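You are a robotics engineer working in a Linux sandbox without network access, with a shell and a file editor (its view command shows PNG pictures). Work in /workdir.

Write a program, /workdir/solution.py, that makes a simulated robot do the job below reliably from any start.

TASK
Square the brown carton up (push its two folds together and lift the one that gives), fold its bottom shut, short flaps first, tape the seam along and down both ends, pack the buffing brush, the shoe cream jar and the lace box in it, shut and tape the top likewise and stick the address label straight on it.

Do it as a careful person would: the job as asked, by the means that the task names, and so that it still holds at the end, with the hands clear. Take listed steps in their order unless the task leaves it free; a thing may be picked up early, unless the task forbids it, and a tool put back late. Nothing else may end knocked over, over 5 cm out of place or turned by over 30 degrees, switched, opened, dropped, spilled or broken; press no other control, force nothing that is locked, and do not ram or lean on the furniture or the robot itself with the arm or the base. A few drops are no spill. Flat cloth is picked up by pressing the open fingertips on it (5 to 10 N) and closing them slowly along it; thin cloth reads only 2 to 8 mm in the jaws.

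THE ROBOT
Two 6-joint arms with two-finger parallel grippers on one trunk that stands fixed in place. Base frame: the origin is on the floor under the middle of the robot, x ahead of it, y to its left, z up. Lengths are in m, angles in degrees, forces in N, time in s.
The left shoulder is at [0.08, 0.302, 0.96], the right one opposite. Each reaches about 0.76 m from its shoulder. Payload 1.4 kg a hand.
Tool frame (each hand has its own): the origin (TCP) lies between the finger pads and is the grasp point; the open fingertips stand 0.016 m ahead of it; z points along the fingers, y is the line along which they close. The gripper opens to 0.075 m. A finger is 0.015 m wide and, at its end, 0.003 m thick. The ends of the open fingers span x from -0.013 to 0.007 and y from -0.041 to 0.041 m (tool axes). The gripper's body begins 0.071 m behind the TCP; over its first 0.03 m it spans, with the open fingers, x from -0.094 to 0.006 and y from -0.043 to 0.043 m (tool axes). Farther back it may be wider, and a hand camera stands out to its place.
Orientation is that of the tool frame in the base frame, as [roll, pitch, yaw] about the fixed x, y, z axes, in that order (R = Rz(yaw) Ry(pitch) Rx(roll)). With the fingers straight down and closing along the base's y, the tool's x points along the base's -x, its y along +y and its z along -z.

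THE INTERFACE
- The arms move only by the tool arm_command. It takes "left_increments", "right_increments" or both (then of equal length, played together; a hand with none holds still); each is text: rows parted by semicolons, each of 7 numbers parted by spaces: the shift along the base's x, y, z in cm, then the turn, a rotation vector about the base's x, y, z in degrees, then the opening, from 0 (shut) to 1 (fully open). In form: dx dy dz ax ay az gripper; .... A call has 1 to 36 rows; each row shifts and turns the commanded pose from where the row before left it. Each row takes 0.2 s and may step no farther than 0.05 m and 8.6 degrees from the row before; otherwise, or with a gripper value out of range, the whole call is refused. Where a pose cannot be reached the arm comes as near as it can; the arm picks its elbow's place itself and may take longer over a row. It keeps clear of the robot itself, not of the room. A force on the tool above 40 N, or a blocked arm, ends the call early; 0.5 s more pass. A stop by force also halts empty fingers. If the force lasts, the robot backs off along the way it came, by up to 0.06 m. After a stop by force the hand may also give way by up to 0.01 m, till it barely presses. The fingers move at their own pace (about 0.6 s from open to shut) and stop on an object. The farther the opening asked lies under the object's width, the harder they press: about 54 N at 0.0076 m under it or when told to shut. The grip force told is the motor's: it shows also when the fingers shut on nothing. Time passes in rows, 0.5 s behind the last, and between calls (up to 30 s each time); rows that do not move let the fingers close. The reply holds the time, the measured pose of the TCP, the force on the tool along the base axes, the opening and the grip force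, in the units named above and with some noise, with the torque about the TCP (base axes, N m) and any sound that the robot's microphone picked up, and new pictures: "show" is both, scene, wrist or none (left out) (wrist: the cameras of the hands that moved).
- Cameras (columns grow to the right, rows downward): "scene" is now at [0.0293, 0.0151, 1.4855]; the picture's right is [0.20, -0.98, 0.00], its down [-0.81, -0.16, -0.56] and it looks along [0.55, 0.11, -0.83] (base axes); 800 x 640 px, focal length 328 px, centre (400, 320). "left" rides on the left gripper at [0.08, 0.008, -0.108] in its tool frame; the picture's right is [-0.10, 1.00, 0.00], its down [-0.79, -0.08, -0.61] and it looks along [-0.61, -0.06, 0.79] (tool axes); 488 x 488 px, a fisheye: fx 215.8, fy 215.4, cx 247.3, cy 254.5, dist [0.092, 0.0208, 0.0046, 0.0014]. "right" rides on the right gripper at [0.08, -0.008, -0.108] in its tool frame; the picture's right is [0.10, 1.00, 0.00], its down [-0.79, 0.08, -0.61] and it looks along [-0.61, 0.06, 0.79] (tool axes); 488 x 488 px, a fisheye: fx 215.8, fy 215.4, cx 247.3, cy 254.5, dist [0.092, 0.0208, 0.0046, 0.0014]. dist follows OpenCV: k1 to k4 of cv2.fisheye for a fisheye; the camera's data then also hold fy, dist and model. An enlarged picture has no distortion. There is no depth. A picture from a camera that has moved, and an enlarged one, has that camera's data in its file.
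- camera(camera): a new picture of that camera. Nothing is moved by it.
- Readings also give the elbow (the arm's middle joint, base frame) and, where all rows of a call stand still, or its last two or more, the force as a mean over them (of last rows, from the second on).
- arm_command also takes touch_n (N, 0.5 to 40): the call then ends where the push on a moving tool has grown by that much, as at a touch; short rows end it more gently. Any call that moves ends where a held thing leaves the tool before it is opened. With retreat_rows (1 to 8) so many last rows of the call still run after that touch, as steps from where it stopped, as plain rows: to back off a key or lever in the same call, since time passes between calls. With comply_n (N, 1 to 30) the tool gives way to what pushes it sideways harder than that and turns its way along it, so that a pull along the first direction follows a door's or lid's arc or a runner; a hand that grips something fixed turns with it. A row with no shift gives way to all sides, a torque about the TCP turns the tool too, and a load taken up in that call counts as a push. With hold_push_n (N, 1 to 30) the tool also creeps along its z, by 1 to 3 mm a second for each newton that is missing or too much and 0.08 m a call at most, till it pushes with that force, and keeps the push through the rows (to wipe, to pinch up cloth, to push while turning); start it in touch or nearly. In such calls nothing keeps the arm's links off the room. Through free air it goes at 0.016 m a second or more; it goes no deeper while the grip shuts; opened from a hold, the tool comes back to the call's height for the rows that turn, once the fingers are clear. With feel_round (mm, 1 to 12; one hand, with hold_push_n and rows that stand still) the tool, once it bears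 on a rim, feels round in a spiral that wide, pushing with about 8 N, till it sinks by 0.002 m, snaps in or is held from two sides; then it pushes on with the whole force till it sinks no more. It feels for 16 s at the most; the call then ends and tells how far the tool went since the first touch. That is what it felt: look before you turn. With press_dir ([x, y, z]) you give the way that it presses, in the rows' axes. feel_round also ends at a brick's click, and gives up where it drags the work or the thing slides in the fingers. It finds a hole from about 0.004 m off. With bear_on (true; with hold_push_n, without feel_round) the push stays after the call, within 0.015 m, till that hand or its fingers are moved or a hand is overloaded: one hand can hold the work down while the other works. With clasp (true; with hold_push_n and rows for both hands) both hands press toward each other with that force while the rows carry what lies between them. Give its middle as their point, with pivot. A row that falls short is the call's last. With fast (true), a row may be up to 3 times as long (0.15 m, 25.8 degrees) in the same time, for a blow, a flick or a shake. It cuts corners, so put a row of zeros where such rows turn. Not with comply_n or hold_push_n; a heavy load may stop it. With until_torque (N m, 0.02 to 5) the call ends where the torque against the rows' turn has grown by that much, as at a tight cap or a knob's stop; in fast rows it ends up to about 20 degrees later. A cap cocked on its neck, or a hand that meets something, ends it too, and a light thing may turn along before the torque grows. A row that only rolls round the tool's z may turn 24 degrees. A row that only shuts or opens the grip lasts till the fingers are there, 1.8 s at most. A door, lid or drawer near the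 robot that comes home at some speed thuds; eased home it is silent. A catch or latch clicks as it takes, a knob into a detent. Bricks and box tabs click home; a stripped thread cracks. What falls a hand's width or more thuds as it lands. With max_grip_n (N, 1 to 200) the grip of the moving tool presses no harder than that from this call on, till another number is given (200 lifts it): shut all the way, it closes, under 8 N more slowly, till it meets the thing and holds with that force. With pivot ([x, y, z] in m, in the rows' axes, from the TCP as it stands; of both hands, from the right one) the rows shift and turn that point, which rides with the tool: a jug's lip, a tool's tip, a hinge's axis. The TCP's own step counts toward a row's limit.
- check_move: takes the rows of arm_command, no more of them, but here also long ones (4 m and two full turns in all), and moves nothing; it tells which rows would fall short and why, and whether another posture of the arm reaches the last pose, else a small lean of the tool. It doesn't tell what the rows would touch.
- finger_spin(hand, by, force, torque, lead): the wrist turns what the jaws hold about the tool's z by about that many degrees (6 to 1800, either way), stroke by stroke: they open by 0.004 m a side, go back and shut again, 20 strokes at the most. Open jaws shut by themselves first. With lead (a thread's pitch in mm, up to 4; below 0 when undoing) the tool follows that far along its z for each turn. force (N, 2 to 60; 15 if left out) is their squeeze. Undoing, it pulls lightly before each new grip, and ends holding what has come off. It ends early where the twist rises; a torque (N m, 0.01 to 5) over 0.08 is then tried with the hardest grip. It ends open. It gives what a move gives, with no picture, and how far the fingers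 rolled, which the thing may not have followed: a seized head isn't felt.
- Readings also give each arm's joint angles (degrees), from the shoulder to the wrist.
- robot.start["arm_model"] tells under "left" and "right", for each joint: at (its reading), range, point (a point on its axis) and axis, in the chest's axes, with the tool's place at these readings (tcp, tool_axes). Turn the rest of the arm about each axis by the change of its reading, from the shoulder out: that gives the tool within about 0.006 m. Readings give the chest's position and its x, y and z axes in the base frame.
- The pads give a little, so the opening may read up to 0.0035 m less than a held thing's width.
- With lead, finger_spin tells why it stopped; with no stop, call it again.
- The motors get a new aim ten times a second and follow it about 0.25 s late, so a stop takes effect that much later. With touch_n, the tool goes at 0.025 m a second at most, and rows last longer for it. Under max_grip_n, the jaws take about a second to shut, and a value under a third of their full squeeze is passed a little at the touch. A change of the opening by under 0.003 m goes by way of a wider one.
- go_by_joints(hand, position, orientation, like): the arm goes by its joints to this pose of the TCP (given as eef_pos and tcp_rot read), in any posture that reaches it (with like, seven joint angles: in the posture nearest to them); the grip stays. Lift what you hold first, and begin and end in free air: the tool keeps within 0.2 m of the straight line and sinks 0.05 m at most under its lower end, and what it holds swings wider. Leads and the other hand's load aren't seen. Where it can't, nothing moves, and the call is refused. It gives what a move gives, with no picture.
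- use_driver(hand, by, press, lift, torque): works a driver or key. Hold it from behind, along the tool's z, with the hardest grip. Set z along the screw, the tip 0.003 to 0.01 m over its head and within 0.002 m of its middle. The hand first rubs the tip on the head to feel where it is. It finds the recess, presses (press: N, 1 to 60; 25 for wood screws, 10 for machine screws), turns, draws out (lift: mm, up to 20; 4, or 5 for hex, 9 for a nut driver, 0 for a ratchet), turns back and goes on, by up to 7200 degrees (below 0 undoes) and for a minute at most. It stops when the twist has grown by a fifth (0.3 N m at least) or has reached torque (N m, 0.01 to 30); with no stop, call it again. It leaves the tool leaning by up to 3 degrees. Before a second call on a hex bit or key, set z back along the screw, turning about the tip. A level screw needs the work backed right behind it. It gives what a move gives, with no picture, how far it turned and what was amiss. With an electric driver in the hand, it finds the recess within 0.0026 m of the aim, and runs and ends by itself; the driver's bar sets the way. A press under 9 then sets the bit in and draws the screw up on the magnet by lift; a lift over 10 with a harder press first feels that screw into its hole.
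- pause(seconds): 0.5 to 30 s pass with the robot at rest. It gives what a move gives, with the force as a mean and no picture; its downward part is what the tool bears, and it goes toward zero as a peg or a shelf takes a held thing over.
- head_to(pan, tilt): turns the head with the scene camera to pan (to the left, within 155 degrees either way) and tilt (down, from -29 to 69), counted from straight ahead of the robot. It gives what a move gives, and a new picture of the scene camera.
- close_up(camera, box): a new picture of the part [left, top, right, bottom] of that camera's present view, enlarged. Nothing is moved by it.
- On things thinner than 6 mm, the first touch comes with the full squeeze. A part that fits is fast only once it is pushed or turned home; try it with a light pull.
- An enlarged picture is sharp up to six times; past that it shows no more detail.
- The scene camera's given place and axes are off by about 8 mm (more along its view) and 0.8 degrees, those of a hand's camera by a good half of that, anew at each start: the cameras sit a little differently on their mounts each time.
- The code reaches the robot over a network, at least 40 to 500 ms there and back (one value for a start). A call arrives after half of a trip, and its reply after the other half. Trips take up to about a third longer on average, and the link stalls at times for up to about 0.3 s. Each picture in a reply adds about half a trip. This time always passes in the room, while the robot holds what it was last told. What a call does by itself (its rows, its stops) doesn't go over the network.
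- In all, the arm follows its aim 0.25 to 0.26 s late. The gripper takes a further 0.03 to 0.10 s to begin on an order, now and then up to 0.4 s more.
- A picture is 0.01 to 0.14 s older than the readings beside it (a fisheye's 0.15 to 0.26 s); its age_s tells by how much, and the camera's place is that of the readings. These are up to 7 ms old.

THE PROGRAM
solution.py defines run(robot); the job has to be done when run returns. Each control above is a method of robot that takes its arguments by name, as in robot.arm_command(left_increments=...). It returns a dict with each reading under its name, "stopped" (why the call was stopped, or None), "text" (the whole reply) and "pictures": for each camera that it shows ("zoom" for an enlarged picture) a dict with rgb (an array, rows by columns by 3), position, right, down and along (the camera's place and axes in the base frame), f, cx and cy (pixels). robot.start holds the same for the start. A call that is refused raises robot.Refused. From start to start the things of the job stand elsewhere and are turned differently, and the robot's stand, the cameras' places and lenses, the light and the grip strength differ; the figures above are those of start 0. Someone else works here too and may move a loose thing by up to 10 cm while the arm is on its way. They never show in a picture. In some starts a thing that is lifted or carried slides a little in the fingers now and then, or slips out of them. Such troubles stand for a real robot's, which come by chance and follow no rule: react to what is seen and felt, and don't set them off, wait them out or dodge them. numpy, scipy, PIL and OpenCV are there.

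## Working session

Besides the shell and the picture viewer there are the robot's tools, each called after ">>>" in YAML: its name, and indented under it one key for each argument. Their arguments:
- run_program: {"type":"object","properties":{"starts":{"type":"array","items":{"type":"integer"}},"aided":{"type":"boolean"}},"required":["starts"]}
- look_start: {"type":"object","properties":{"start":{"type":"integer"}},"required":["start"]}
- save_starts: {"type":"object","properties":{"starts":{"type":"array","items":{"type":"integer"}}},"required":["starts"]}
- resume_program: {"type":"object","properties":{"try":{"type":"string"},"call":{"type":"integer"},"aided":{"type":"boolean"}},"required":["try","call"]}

Start 0 reads:
t: 0.0
left_eef_pos: [0.3222, 0.339, 0.9549]
left_tcp_rot: [179.5, 0.1, 179.4]
left_ft_force: [-0.7, 0.6, -0.3]
left_wrist_torque: [0.03, -0.02, 0.02]
left_finger_gap: 0.075
left_grip_force: 0.2
left_joint angles: [-6.9, 8.2, 0.0, 101.5, 70.1, 90.4, -7.5]
left_elbow: [0.1172, 0.307, 1.2208]
right_eef_pos: [0.2694, -0.0389, 0.9567]
right_tcp_rot: [179.4, 0.0, -179.7]
right_ft_force: [-0.3, 0.8, -1.3]
right_wrist_torque: [0.01, -0.01, 0.01]
right_finger_gap: 0.075
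right_grip_force: 0.0
right_joint angles: [45.7, 19.9, 0.0, 86.4, 73.2, 89.5, 45.4]
right_elbow: [0.137, -0.2211, 1.2079]
chest position: [0.0, -0.0001, 0.9601]
chest axes: [[1.0, 0.0004, 0.0], [-0.0004, 1.0, 0.0], [0.0, 0.0, 1.0]]
head pan, tilt: [11.3, 56.1]
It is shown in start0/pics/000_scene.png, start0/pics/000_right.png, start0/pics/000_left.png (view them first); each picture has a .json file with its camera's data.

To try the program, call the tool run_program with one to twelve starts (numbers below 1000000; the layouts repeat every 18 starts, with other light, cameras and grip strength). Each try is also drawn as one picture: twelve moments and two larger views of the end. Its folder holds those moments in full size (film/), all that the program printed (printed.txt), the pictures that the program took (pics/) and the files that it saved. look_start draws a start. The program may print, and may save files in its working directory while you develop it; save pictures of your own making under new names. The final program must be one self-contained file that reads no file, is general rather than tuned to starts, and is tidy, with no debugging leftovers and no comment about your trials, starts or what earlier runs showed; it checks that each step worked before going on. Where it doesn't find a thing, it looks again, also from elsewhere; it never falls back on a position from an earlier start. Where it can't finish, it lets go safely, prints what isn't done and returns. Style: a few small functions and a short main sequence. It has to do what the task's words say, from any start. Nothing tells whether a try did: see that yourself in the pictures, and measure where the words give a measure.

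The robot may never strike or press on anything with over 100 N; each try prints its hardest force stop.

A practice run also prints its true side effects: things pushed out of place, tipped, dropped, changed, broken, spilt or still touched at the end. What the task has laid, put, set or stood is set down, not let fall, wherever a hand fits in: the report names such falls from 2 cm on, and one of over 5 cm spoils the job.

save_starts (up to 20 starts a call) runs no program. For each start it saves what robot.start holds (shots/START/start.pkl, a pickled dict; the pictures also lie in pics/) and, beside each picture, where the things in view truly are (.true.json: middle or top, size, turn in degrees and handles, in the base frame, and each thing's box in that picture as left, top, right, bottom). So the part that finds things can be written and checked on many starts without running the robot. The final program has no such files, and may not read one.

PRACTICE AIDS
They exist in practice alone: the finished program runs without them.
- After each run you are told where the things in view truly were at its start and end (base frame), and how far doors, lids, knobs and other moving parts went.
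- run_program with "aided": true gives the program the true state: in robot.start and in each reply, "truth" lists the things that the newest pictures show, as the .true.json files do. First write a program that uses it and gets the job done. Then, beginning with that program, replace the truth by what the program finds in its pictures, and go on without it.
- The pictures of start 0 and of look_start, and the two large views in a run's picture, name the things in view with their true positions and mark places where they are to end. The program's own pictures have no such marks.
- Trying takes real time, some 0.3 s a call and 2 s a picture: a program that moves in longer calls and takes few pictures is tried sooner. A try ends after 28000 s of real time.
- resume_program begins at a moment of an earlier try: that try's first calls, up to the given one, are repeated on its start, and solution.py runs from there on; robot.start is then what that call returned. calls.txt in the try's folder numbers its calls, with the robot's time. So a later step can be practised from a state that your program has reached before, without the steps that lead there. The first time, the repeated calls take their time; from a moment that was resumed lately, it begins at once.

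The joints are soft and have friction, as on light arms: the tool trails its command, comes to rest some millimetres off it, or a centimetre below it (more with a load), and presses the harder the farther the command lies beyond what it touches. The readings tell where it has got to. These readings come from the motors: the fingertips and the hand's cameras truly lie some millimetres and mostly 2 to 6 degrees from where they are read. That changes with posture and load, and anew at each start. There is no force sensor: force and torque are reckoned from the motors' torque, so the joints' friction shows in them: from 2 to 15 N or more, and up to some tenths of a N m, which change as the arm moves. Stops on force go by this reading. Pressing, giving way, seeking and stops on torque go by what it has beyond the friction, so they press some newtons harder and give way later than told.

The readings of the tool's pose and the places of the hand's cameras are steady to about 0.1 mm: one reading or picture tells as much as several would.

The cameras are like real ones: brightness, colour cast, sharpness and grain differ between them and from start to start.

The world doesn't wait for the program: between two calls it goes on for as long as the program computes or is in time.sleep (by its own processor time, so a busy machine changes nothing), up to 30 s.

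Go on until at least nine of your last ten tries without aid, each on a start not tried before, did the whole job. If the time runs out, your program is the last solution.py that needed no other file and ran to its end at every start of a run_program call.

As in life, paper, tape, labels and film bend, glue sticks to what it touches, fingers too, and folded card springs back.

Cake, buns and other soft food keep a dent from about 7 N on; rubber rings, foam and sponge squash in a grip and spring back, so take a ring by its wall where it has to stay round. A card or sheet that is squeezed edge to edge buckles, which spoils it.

```bash
cd /workdir; ls -laR . | head -100; cat start0/pics/*.json; nproc; free -g; python3 -c "import sys; print(sys.version)"; pip list 2>/dev/null
```

```text
.:
total 16
drwxr-xr-x  4 agent agent 4096 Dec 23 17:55 .
drwxr-xr-x 22 root  root  4096 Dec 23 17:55 ..
drwxr-xr-x  2 agent agent 4096 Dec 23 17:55 pics
drwxr-xr-x  3 agent agent 4096 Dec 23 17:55 start0

./pics:
total 8
drwxr-xr-x 2 agent agent 4096 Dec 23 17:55 .
drwxr-xr-x 4 agent agent 4096 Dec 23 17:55 ..

./start0:
total 12
drwxr-xr-x 3 agent agent 4096 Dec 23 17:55 .
drwxr-xr-x 4 agent agent 4096 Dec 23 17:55 ..
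drwxr-xr-x 2 agent agent 4096 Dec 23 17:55 pics

./start0/pics:
total 1548
drwxr-xr-x 2 agent agent   4096 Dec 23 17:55 .
drwxr-xr-x 3 agent agent   4096 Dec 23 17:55 ..
-rw-r--r-- 1 agent agent    270 Jan  1  1970 000_left.json
-rw-r--r-- 1 agent agent 361394 Jan  1  1970 000_left.png
-rw-r--r-- 1 agent agent    273 Jan  1  1970 000_right.json
-rw-r--r-- 1 agent agent 337684 Jan  1  1970 000_right.png
-rw-r--r-- 1 agent agent    195 Jan  1  1970 000_scene.json
-rw-r--r-- 1 agent agent 857812 Jan  1  1970 000_scene.png
{"position": [0.2421, 0.348, 1.0621], "right": [0.1079, 0.9942, 0.0078], "down": [0.7849, -0.09, 0.6131], "along": [0.6102, -0.0601, -0.7899], "f": 215.8, "cx": 247.3, "cy": 254.5, "fy": 215.4, "dist": [0.092, 0.0208, 0.0046, 0.0014], "model": "fisheye", "age_s": 0.182}{"position": [0.1898, -0.0488, 1.0643], "right": [-0.1027, 0.9947, 0.0111], "down": [0.7863, 0.0743, 0.6134], "along": [0.6093, 0.0717, -0.7897], "f": 215.8, "cx": 247.3, "cy": 254.5, "fy": 215.4, "dist": [0.092, 0.0208, 0.0046, 0.0014], "model": "fisheye", "age_s": 0.216}{"position": [0.0293, 0.0151, 1.4855], "right": [0.1962, -0.9806, 0.0], "down": [-0.8138, -0.1628, -0.5578], "along": [0.547, 0.1094, -0.83], "f": 328.0, "cx": 400.0, "cy": 320.0, "age_s": 0.046}2
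               total        used        free      shared  buff/cache   available
Mem:               3           0           3           0           0           3
Swap:              0           0           0
3.13.15 (main, Aug  5 2026, 12:25:43) [GCC 15.3.0]
```

View /workdir/start0/pics/000_scene.png

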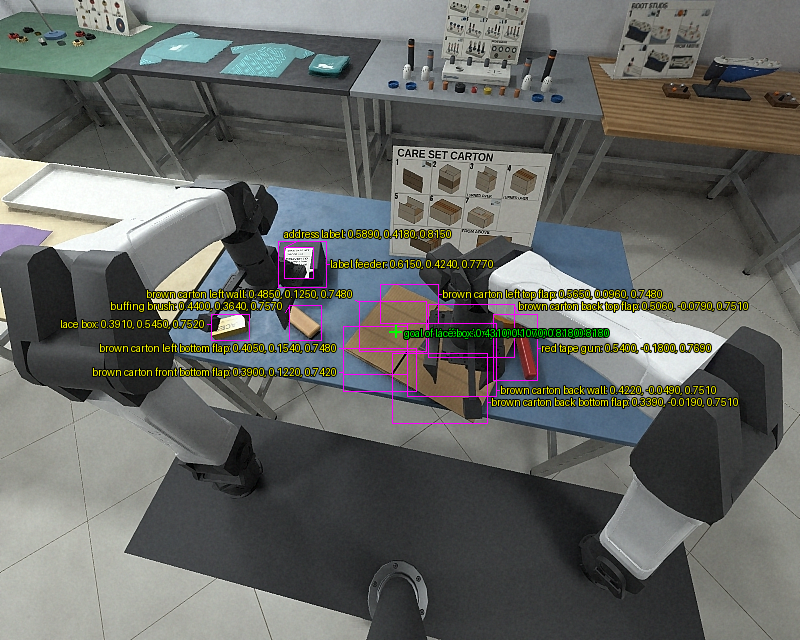

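View /workdir/start0/pics/000_right.png

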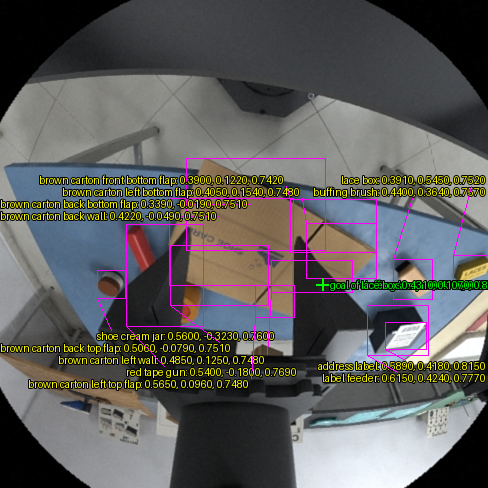

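View /workdir/start0/pics/000_left.png

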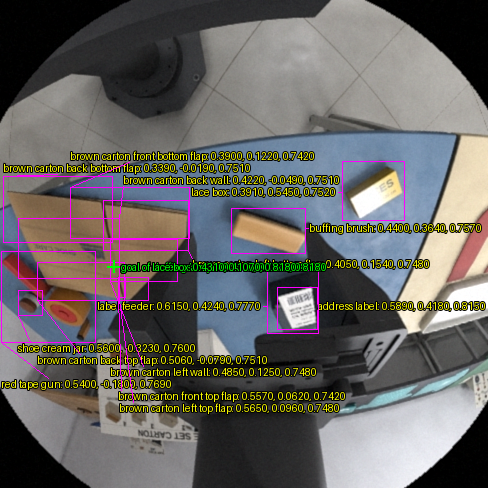

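>>> save_starts:
  starts: [0,1,2,3,4,5,6,7,8,9,10,11,12,13,14,15,16,17]

```text
shots/0: start.pkl, pics/000_scene.true.json, pics/000_right.true.json, pics/000_left.true.json
shots/1: start.pkl, pics/000_scene.true.json, pics/000_right.true.json, pics/000_left.true.json
shots/2: start.pkl, pics/000_scene.true.json, pics/000_right.true.json, pics/000_left.true.json
shots/3: start.pkl, pics/000_scene.true.json, pics/000_right.true.json, pics/000_left.true.json
shots/4: start.pkl, pics/000_scene.true.json, pics/000_right.true.json, pics/000_left.true.json
shots/5: start.pkl, pics/000_scene.true.json, pics/000_right.true.json, pics/000_left.true.json
shots/6: start.pkl, pics/000_scene.true.json, pics/000_right.true.json, pics/000_left.true.json
shots/7: start.pkl, pics/000_scene.true.json, pics/000_right.true.json, pics/000_left.true.json
shots/8: start.pkl, pics/000_scene.true.json, pics/000_right.true.json, pics/000_left.true.json
shots/9: start.pkl, pics/000_scene.true.json, pics/000_right.true.json, pics/000_left.true.json
shots/10: start.pkl, pics/000_scene.true.json, pics/000_right.true.json, pics/000_left.true.json
shots/11: start.pkl, pics/000_scene.true.json, pics/000_right.true.json, pics/000_left.true.json
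shots/12: start.pkl, pics/000_scene.true.json, pics/000_right.true.json, pics/000_left.true.json
shots/13: start.pkl, pics/000_scene.true.json, pics/000_right.true.json, pics/000_left.true.json
shots/14: start.pkl, pics/000_scene.true.json, pics/000_right.true.json, pics/000_left.true.json
shots/15: start.pkl, pics/000_scene.true.json, pics/000_right.true.json, pics/000_left.true.json
shots/16: start.pkl, pics/000_scene.true.json, pics/000_right.true.json, pics/000_left.true.json
shots/17: start.pkl, pics/000_scene.true.json, pics/000_right.true.json, pics/000_left.true.json
```

```bash
cd /workdir; ls shots/0 shots/0/pics; cat shots/0/pics/000_scene.true.json; echo; python3 -c "
import pickle
s=pickle.load(open('shots/0/start.pkl','rb'))
for k,v in s.items():
    if k=='pictures':
        for c,p in v.items(): print(c,{a:(b if a!='rgb' else b.shape) for a,b in p.items()})
    else: print(k,repr(v))
"; python3 -c "
import numpy, scipy, cv2, PIL; print(numpy.__version__, scipy.__version__, cv2.__version__, PIL.__version__)
try:
    import matplotlib; print(matplotlib.__version__)
except Exception as e: print(e)
"
```

```text
shots/0:
pics
start.pkl

shots/0/pics:
000_left.json
000_left.png
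000_left.true.json
000_right.json
000_right.png
000_right.true.json
000_scene.json
000_scene.png
000_scene.true.json
{"time_s": 0.0, "things": [{"name": "buffing brush", "centre": [0.44, 0.364, 0.757], "size": [0.12, 0.042, 0.034], "yaw": -118.0, "tilt": 0, "foot_top_z": [0.74, 0.774], "box": [289, 305, 321, 340]}, {"name": "brown carton inside", "top": [0.431, 0.107, 0.818], "size": [0.208, 0.138], "yaw": -110.0}, {"name": "shoe cream jar", "centre": [0.56, -0.323, 0.76], "size": [0.052, 0.052, 0.041], "yaw": 17.0, "tilt": 0, "foot_top_z": [0.74, 0.781]}, {"name": "lace box", "centre": [0.391, 0.545, 0.752], "size": [0.085, 0.045, 0.024], "yaw": 121.0, "tilt": 0, "foot_top_z": [0.74, 0.764], "box": [211, 314, 249, 340]}, {"name": "address label", "centre": [0.589, 0.418, 0.815], "size": [0.076, 0.114, 0.0], "yaw": -76.0, "tilt": 0, "foot_top_z": [0.814, 0.816], "box": [284, 247, 313, 278]}, {"name": "brown carton back bottom flap", "centre": [0.339, -0.019, 0.751], "handles": [[0.299, -0.042, 0.751]], "moves": "turns", "axis": [-0.34, -0.94, 0.0], "pivot": [0.375, -0.032, 0.751], "now": 0.0, "shut_open": [90.0, 0.0], "box": [392, 353, 487, 423]}, {"name": "brown carton back wall", "centre": [0.422, -0.049, 0.751], "moves": "turns", "axis": [-0.94, 0.34, 0.0], "pivot": [0.385, -0.152, 0.749], "now": 178.0, "shut_open": [90.0, 0.0], "box": [407, 323, 496, 396]}, {"name": "brown carton left bottom flap", "centre": [0.405, 0.154, 0.748], "handles": [[0.369, 0.141, 0.749]], "moves": "turns", "axis": [-0.34, -0.94, 0.03], "pivot": [0.441, 0.141, 0.748], "now": 0.0, "shut_open": [90.0, 0.0], "box": [343, 326, 407, 374]}, {"name": "brown carton front bottom flap", "centre": [0.39, 0.122, 0.742], "handles": [[0.374, 0.166, 0.742]], "moves": "turns", "axis": [0.34, 0.94, 0.0], "pivot":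 [0.426, 0.109, 0.742], "now": 0.0, "shut_open": [90.0, 0.0], "box": [343, 348, 416, 391]}, {"name": "brown carton back top flap", "centre": [0.506, -0.079, 0.751], "handles": [[0.534, -0.089, 0.751]], "moves": "turns", "axis": [0.34, 0.94, 0.0], "pivot": [0.47, -0.066, 0.751], "now": 0.0, "shut_open": [90.0, 0.0], "box": [428, 304, 514, 357]}, {"name": "brown carton left wall", "centre": [0.485, 0.125, 0.748], "moves": "turns", "axis": [-0.94, 0.34, 0.0], "pivot": [0.46, 0.055, 0.749], "now": 2.0, "shut_open": [90.0, 0.0], "box": [359, 301, 426, 351]}, {"name": "label feeder", "centre": [0.615, 0.424, 0.777], "size": [0.12, 0.118, 0.075], "yaw": -76.0, "tilt": 0, "foot_top_z": [0.74, 0.815], "box": [278, 241, 326, 287]}, {"name": "red tape gun", "centre": [0.54, -0.18, 0.769], "size": [0.307, 0.125, 0.058], "yaw": 12.0, "tilt": 0, "foot_top_z": [0.74, 0.798], "handles": [[0.453, -0.216, 0.769]], "box": [493, 314, 537, 380]}, {"name": "brown carton front top flap", "centre": [0.557, 0.062, 0.742], "handles": [[0.585, 0.052, 0.742]], "moves": "turns", "axis": [-0.34, -0.94, 0.0], "pivot": [0.521, 0.075, 0.742], "now": 0.0, "shut_open": [90.0, 0.0]}, {"name": "brown carton left top flap", "centre": [0.565, 0.096, 0.748], "handles": [[0.593, 0.086, 0.748]], "moves": "turns", "axis": [0.34, 0.94, -0.03], "pivot": [0.529, 0.109, 0.748], "now": 0.0, "shut_open": [90.0, 0.0], "box": [380, 284, 438, 323]}]}
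stopped None
text 't: 0.0\nleft_eef_pos: [0.3222, 0.339, 0.9549]\nleft_tcp_rot: [179.5, 0.1, 179.4]\nleft_ft_force: [-0.7, 0.6, -0.3]\nleft_wrist_torque: [0.03, -0.02, 0.02]\nleft_finger_gap: 0.075\nleft_grip_force: 0.2\nleft_joint angles: [-6.9, 8.2, 0.0, 101.5, 70.1, 90.4, -7.5]\nleft_elbow: [0.1172, 0.307, 1.2208]\nright_eef_pos: [0.2694, -0.0389, 0.9567]\nright_tcp_rot: [179.4, 0.0, -179.7]\nright_ft_force: [-0.3, 0.8, -1.3]\nright_wrist_torque: [0.01, -0.01, 0.01]\nright_finger_gap: 0.075\nright_grip_force: 0.0\nright_joint angles: [45.7, 19.9, 0.0, 86.4, 73.2, 89.5, 45.4]\nright_elbow: [0.137, -0.2211, 1.2079]\nchest position: [0.0, -0.0001, 0.9601]\nchest axes: [[1.0, 0.0004, 0.0], [-0.0004, 1.0, 0.0], [0.0, 0.0, 1.0]]\nhead pan, tilt: [11.3, 56.1]'
t 0.0
left_eef_pos [0.3222, 0.339, 0.9549]
left_tcp_rot [179.5, 0.1, 179.4]
left_ft_force [-0.7, 0.6, -0.3]
left_wrist_torque [0.03, -0.02, 0.02]
left_finger_gap 0.075
left_grip_force 0.2
left_joint angles [-6.9, 8.2, 0.0, 101.5, 70.1, 90.4, -7.5]
left_elbow [0.1172, 0.307, 1.2208]
right_eef_pos [0.2694, -0.0389, 0.9567]
right_tcp_rot [179.4, 0.0, -179.7]
right_ft_force [-0.3, 0.8, -1.3]
right_wrist_torque [0.01, -0.01, 0.01]
right_finger_gap 0.075
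right_grip_force 0.0
right_joint angles [45.7, 19.9, 0.0, 86.4, 73.2, 89.5, 45.4]
right_elbow [0.137, -0.2211, 1.2079]
chest position [0.0, -0.0001, 0.9601]
chest axes [[1.0, 0.0004, 0.0], [-0.0004, 1.0, 0.0], [0.0, 0.0, 1.0]]
head pan, tilt [11.3, 56.1]
scene {'position': array([0.0293, 0.0151, 1.4855]), 'right': array([ 0.1962, -0.9806,  0.    ]), 'down': array([-0.8138, -0.1628, -0.5578]), 'along': array([ 0.547 ,  0.1094, -0.83  ]), 'f': 328.0, 'cx': 400.0, 'cy': 320.0, 'age_s': 0.046, 'rgb': (640, 800, 3)}
right {'position': array([ 0.1898, -0.0488,  1.0643]), 'right': array([-0.1027,  0.9947,  0.0111]), 'down': array([0.7863, 0.0743, 0.6134]), 'along': array([ 0.6093,  0.0717, -0.7897]), 'f': 215.8, 'cx': 247.3, 'cy': 254.5, 'fy': 215.4, 'dist': array([0.092 , 0.0208, 0.0046, 0.0014]), 'model': 'fisheye', 'age_s': 0.216, 'rgb': (488, 488, 3)}
left {'position': array([0.2421, 0.348 , 1.0621]), 'right': array([0.1079, 0.9942, 0.0078]), 'down': array([ 0.7849, -0.09  ,  0.6131]), 'along': array([ 0.6102, -0.0601, -0.7899]), 'f': 215.8, 'cx': 247.3, 'cy': 254.5, 'fy': 215.4, 'dist': array([0.092 , 0.0208, 0.0046, 0.0014]), 'model': 'fisheye', 'age_s': 0.182, 'rgb': (488, 488, 3)}
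arm_model {'left': {'at': [-6.94, 8.15, 0.0, 101.55, 70.14, 90.43, -7.55], 'range': [[-148.0, 173.0], [-88.0, 118.0], [0.0, 0.0], [2.0, 175.0], [-88.0, 88.0], [2.0, 178.0], [-118.0, 118.0]], 'point': [[0.06, 0.3, -0.0409], [0.0799, 0.3024, 0.0], [0.0799, 0.3024, 0.0], [0.117, 0.3069, 0.2613], [0.3661, 0.3372, 0.2352], [0.4055, 0.3421, 0.1613], [0.3663, 0.3376, 0.1259]], 'axis': [[0.0, 0.0, -1.0], [-0.1208, 0.9927, 0.0], [0.0, 0.0, 0.0], [-0.1208, 0.9927, 0.0], [-0.1208, 0.9927, 0.0], [0.9927, 0.1208, 0.0028], [-0.0018, -0.0079, 1.0]], 'slides': [False, False, False, False, False, False, False], 'tcp': [0.3226, 0.3391, -0.0051], 'tool_axes': [[-0.9999, 0.0106, -0.0018], [0.0106, 0.9999, 0.0079], [0.0018, 0.0079, -1.0]]}, 'right': {'at': [45.68, 19.94, 0.0, 86.36, 73.24, 89.54, 45.37], 'range': [[-148.0, 173.0], [-88.0, 118.0], [0.0, 0.0], [2.0, 175.0], [-88.0, 88.0], [2.0, 178.0], [-118.0, 118.0]], 'point': [[0.06, -0.3, -0.0409], [0.074, -0.2857, 0.0], [0.074, -0.2857, 0.0], [0.1369, -0.2213, 0.2482], [0.3129, -0.041, 0.237], [0.341, -0.0123, 0.1633], [0.3134, -0.0402, 0.1277]], 'axis': [[0.0, 0.0, 1.0], [-0.7154, 0.6987, 0.0], [0.0, 0.0, 0.0], [-0.7154, 0.6987, 0.0], [-0.7154, 0.6987, 0.0], [-0.6987, -0.7154, -0.0079], [-0.0002, 0.0113, -0.9999]], 'slides': [False, False, False, False, False, False, False], 'tcp': [0.2693, -0.0389, -0.0033], 'tool_axes': [[-1.0, -0.0053, 0.0002], [-0.0053, 0.9999, 0.0113], [-0.0002, 0.0113, -0.9999]]}}
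2.3.5 1.16.1 4.12.0 12.3.0
No module named 'matplotlib'
```

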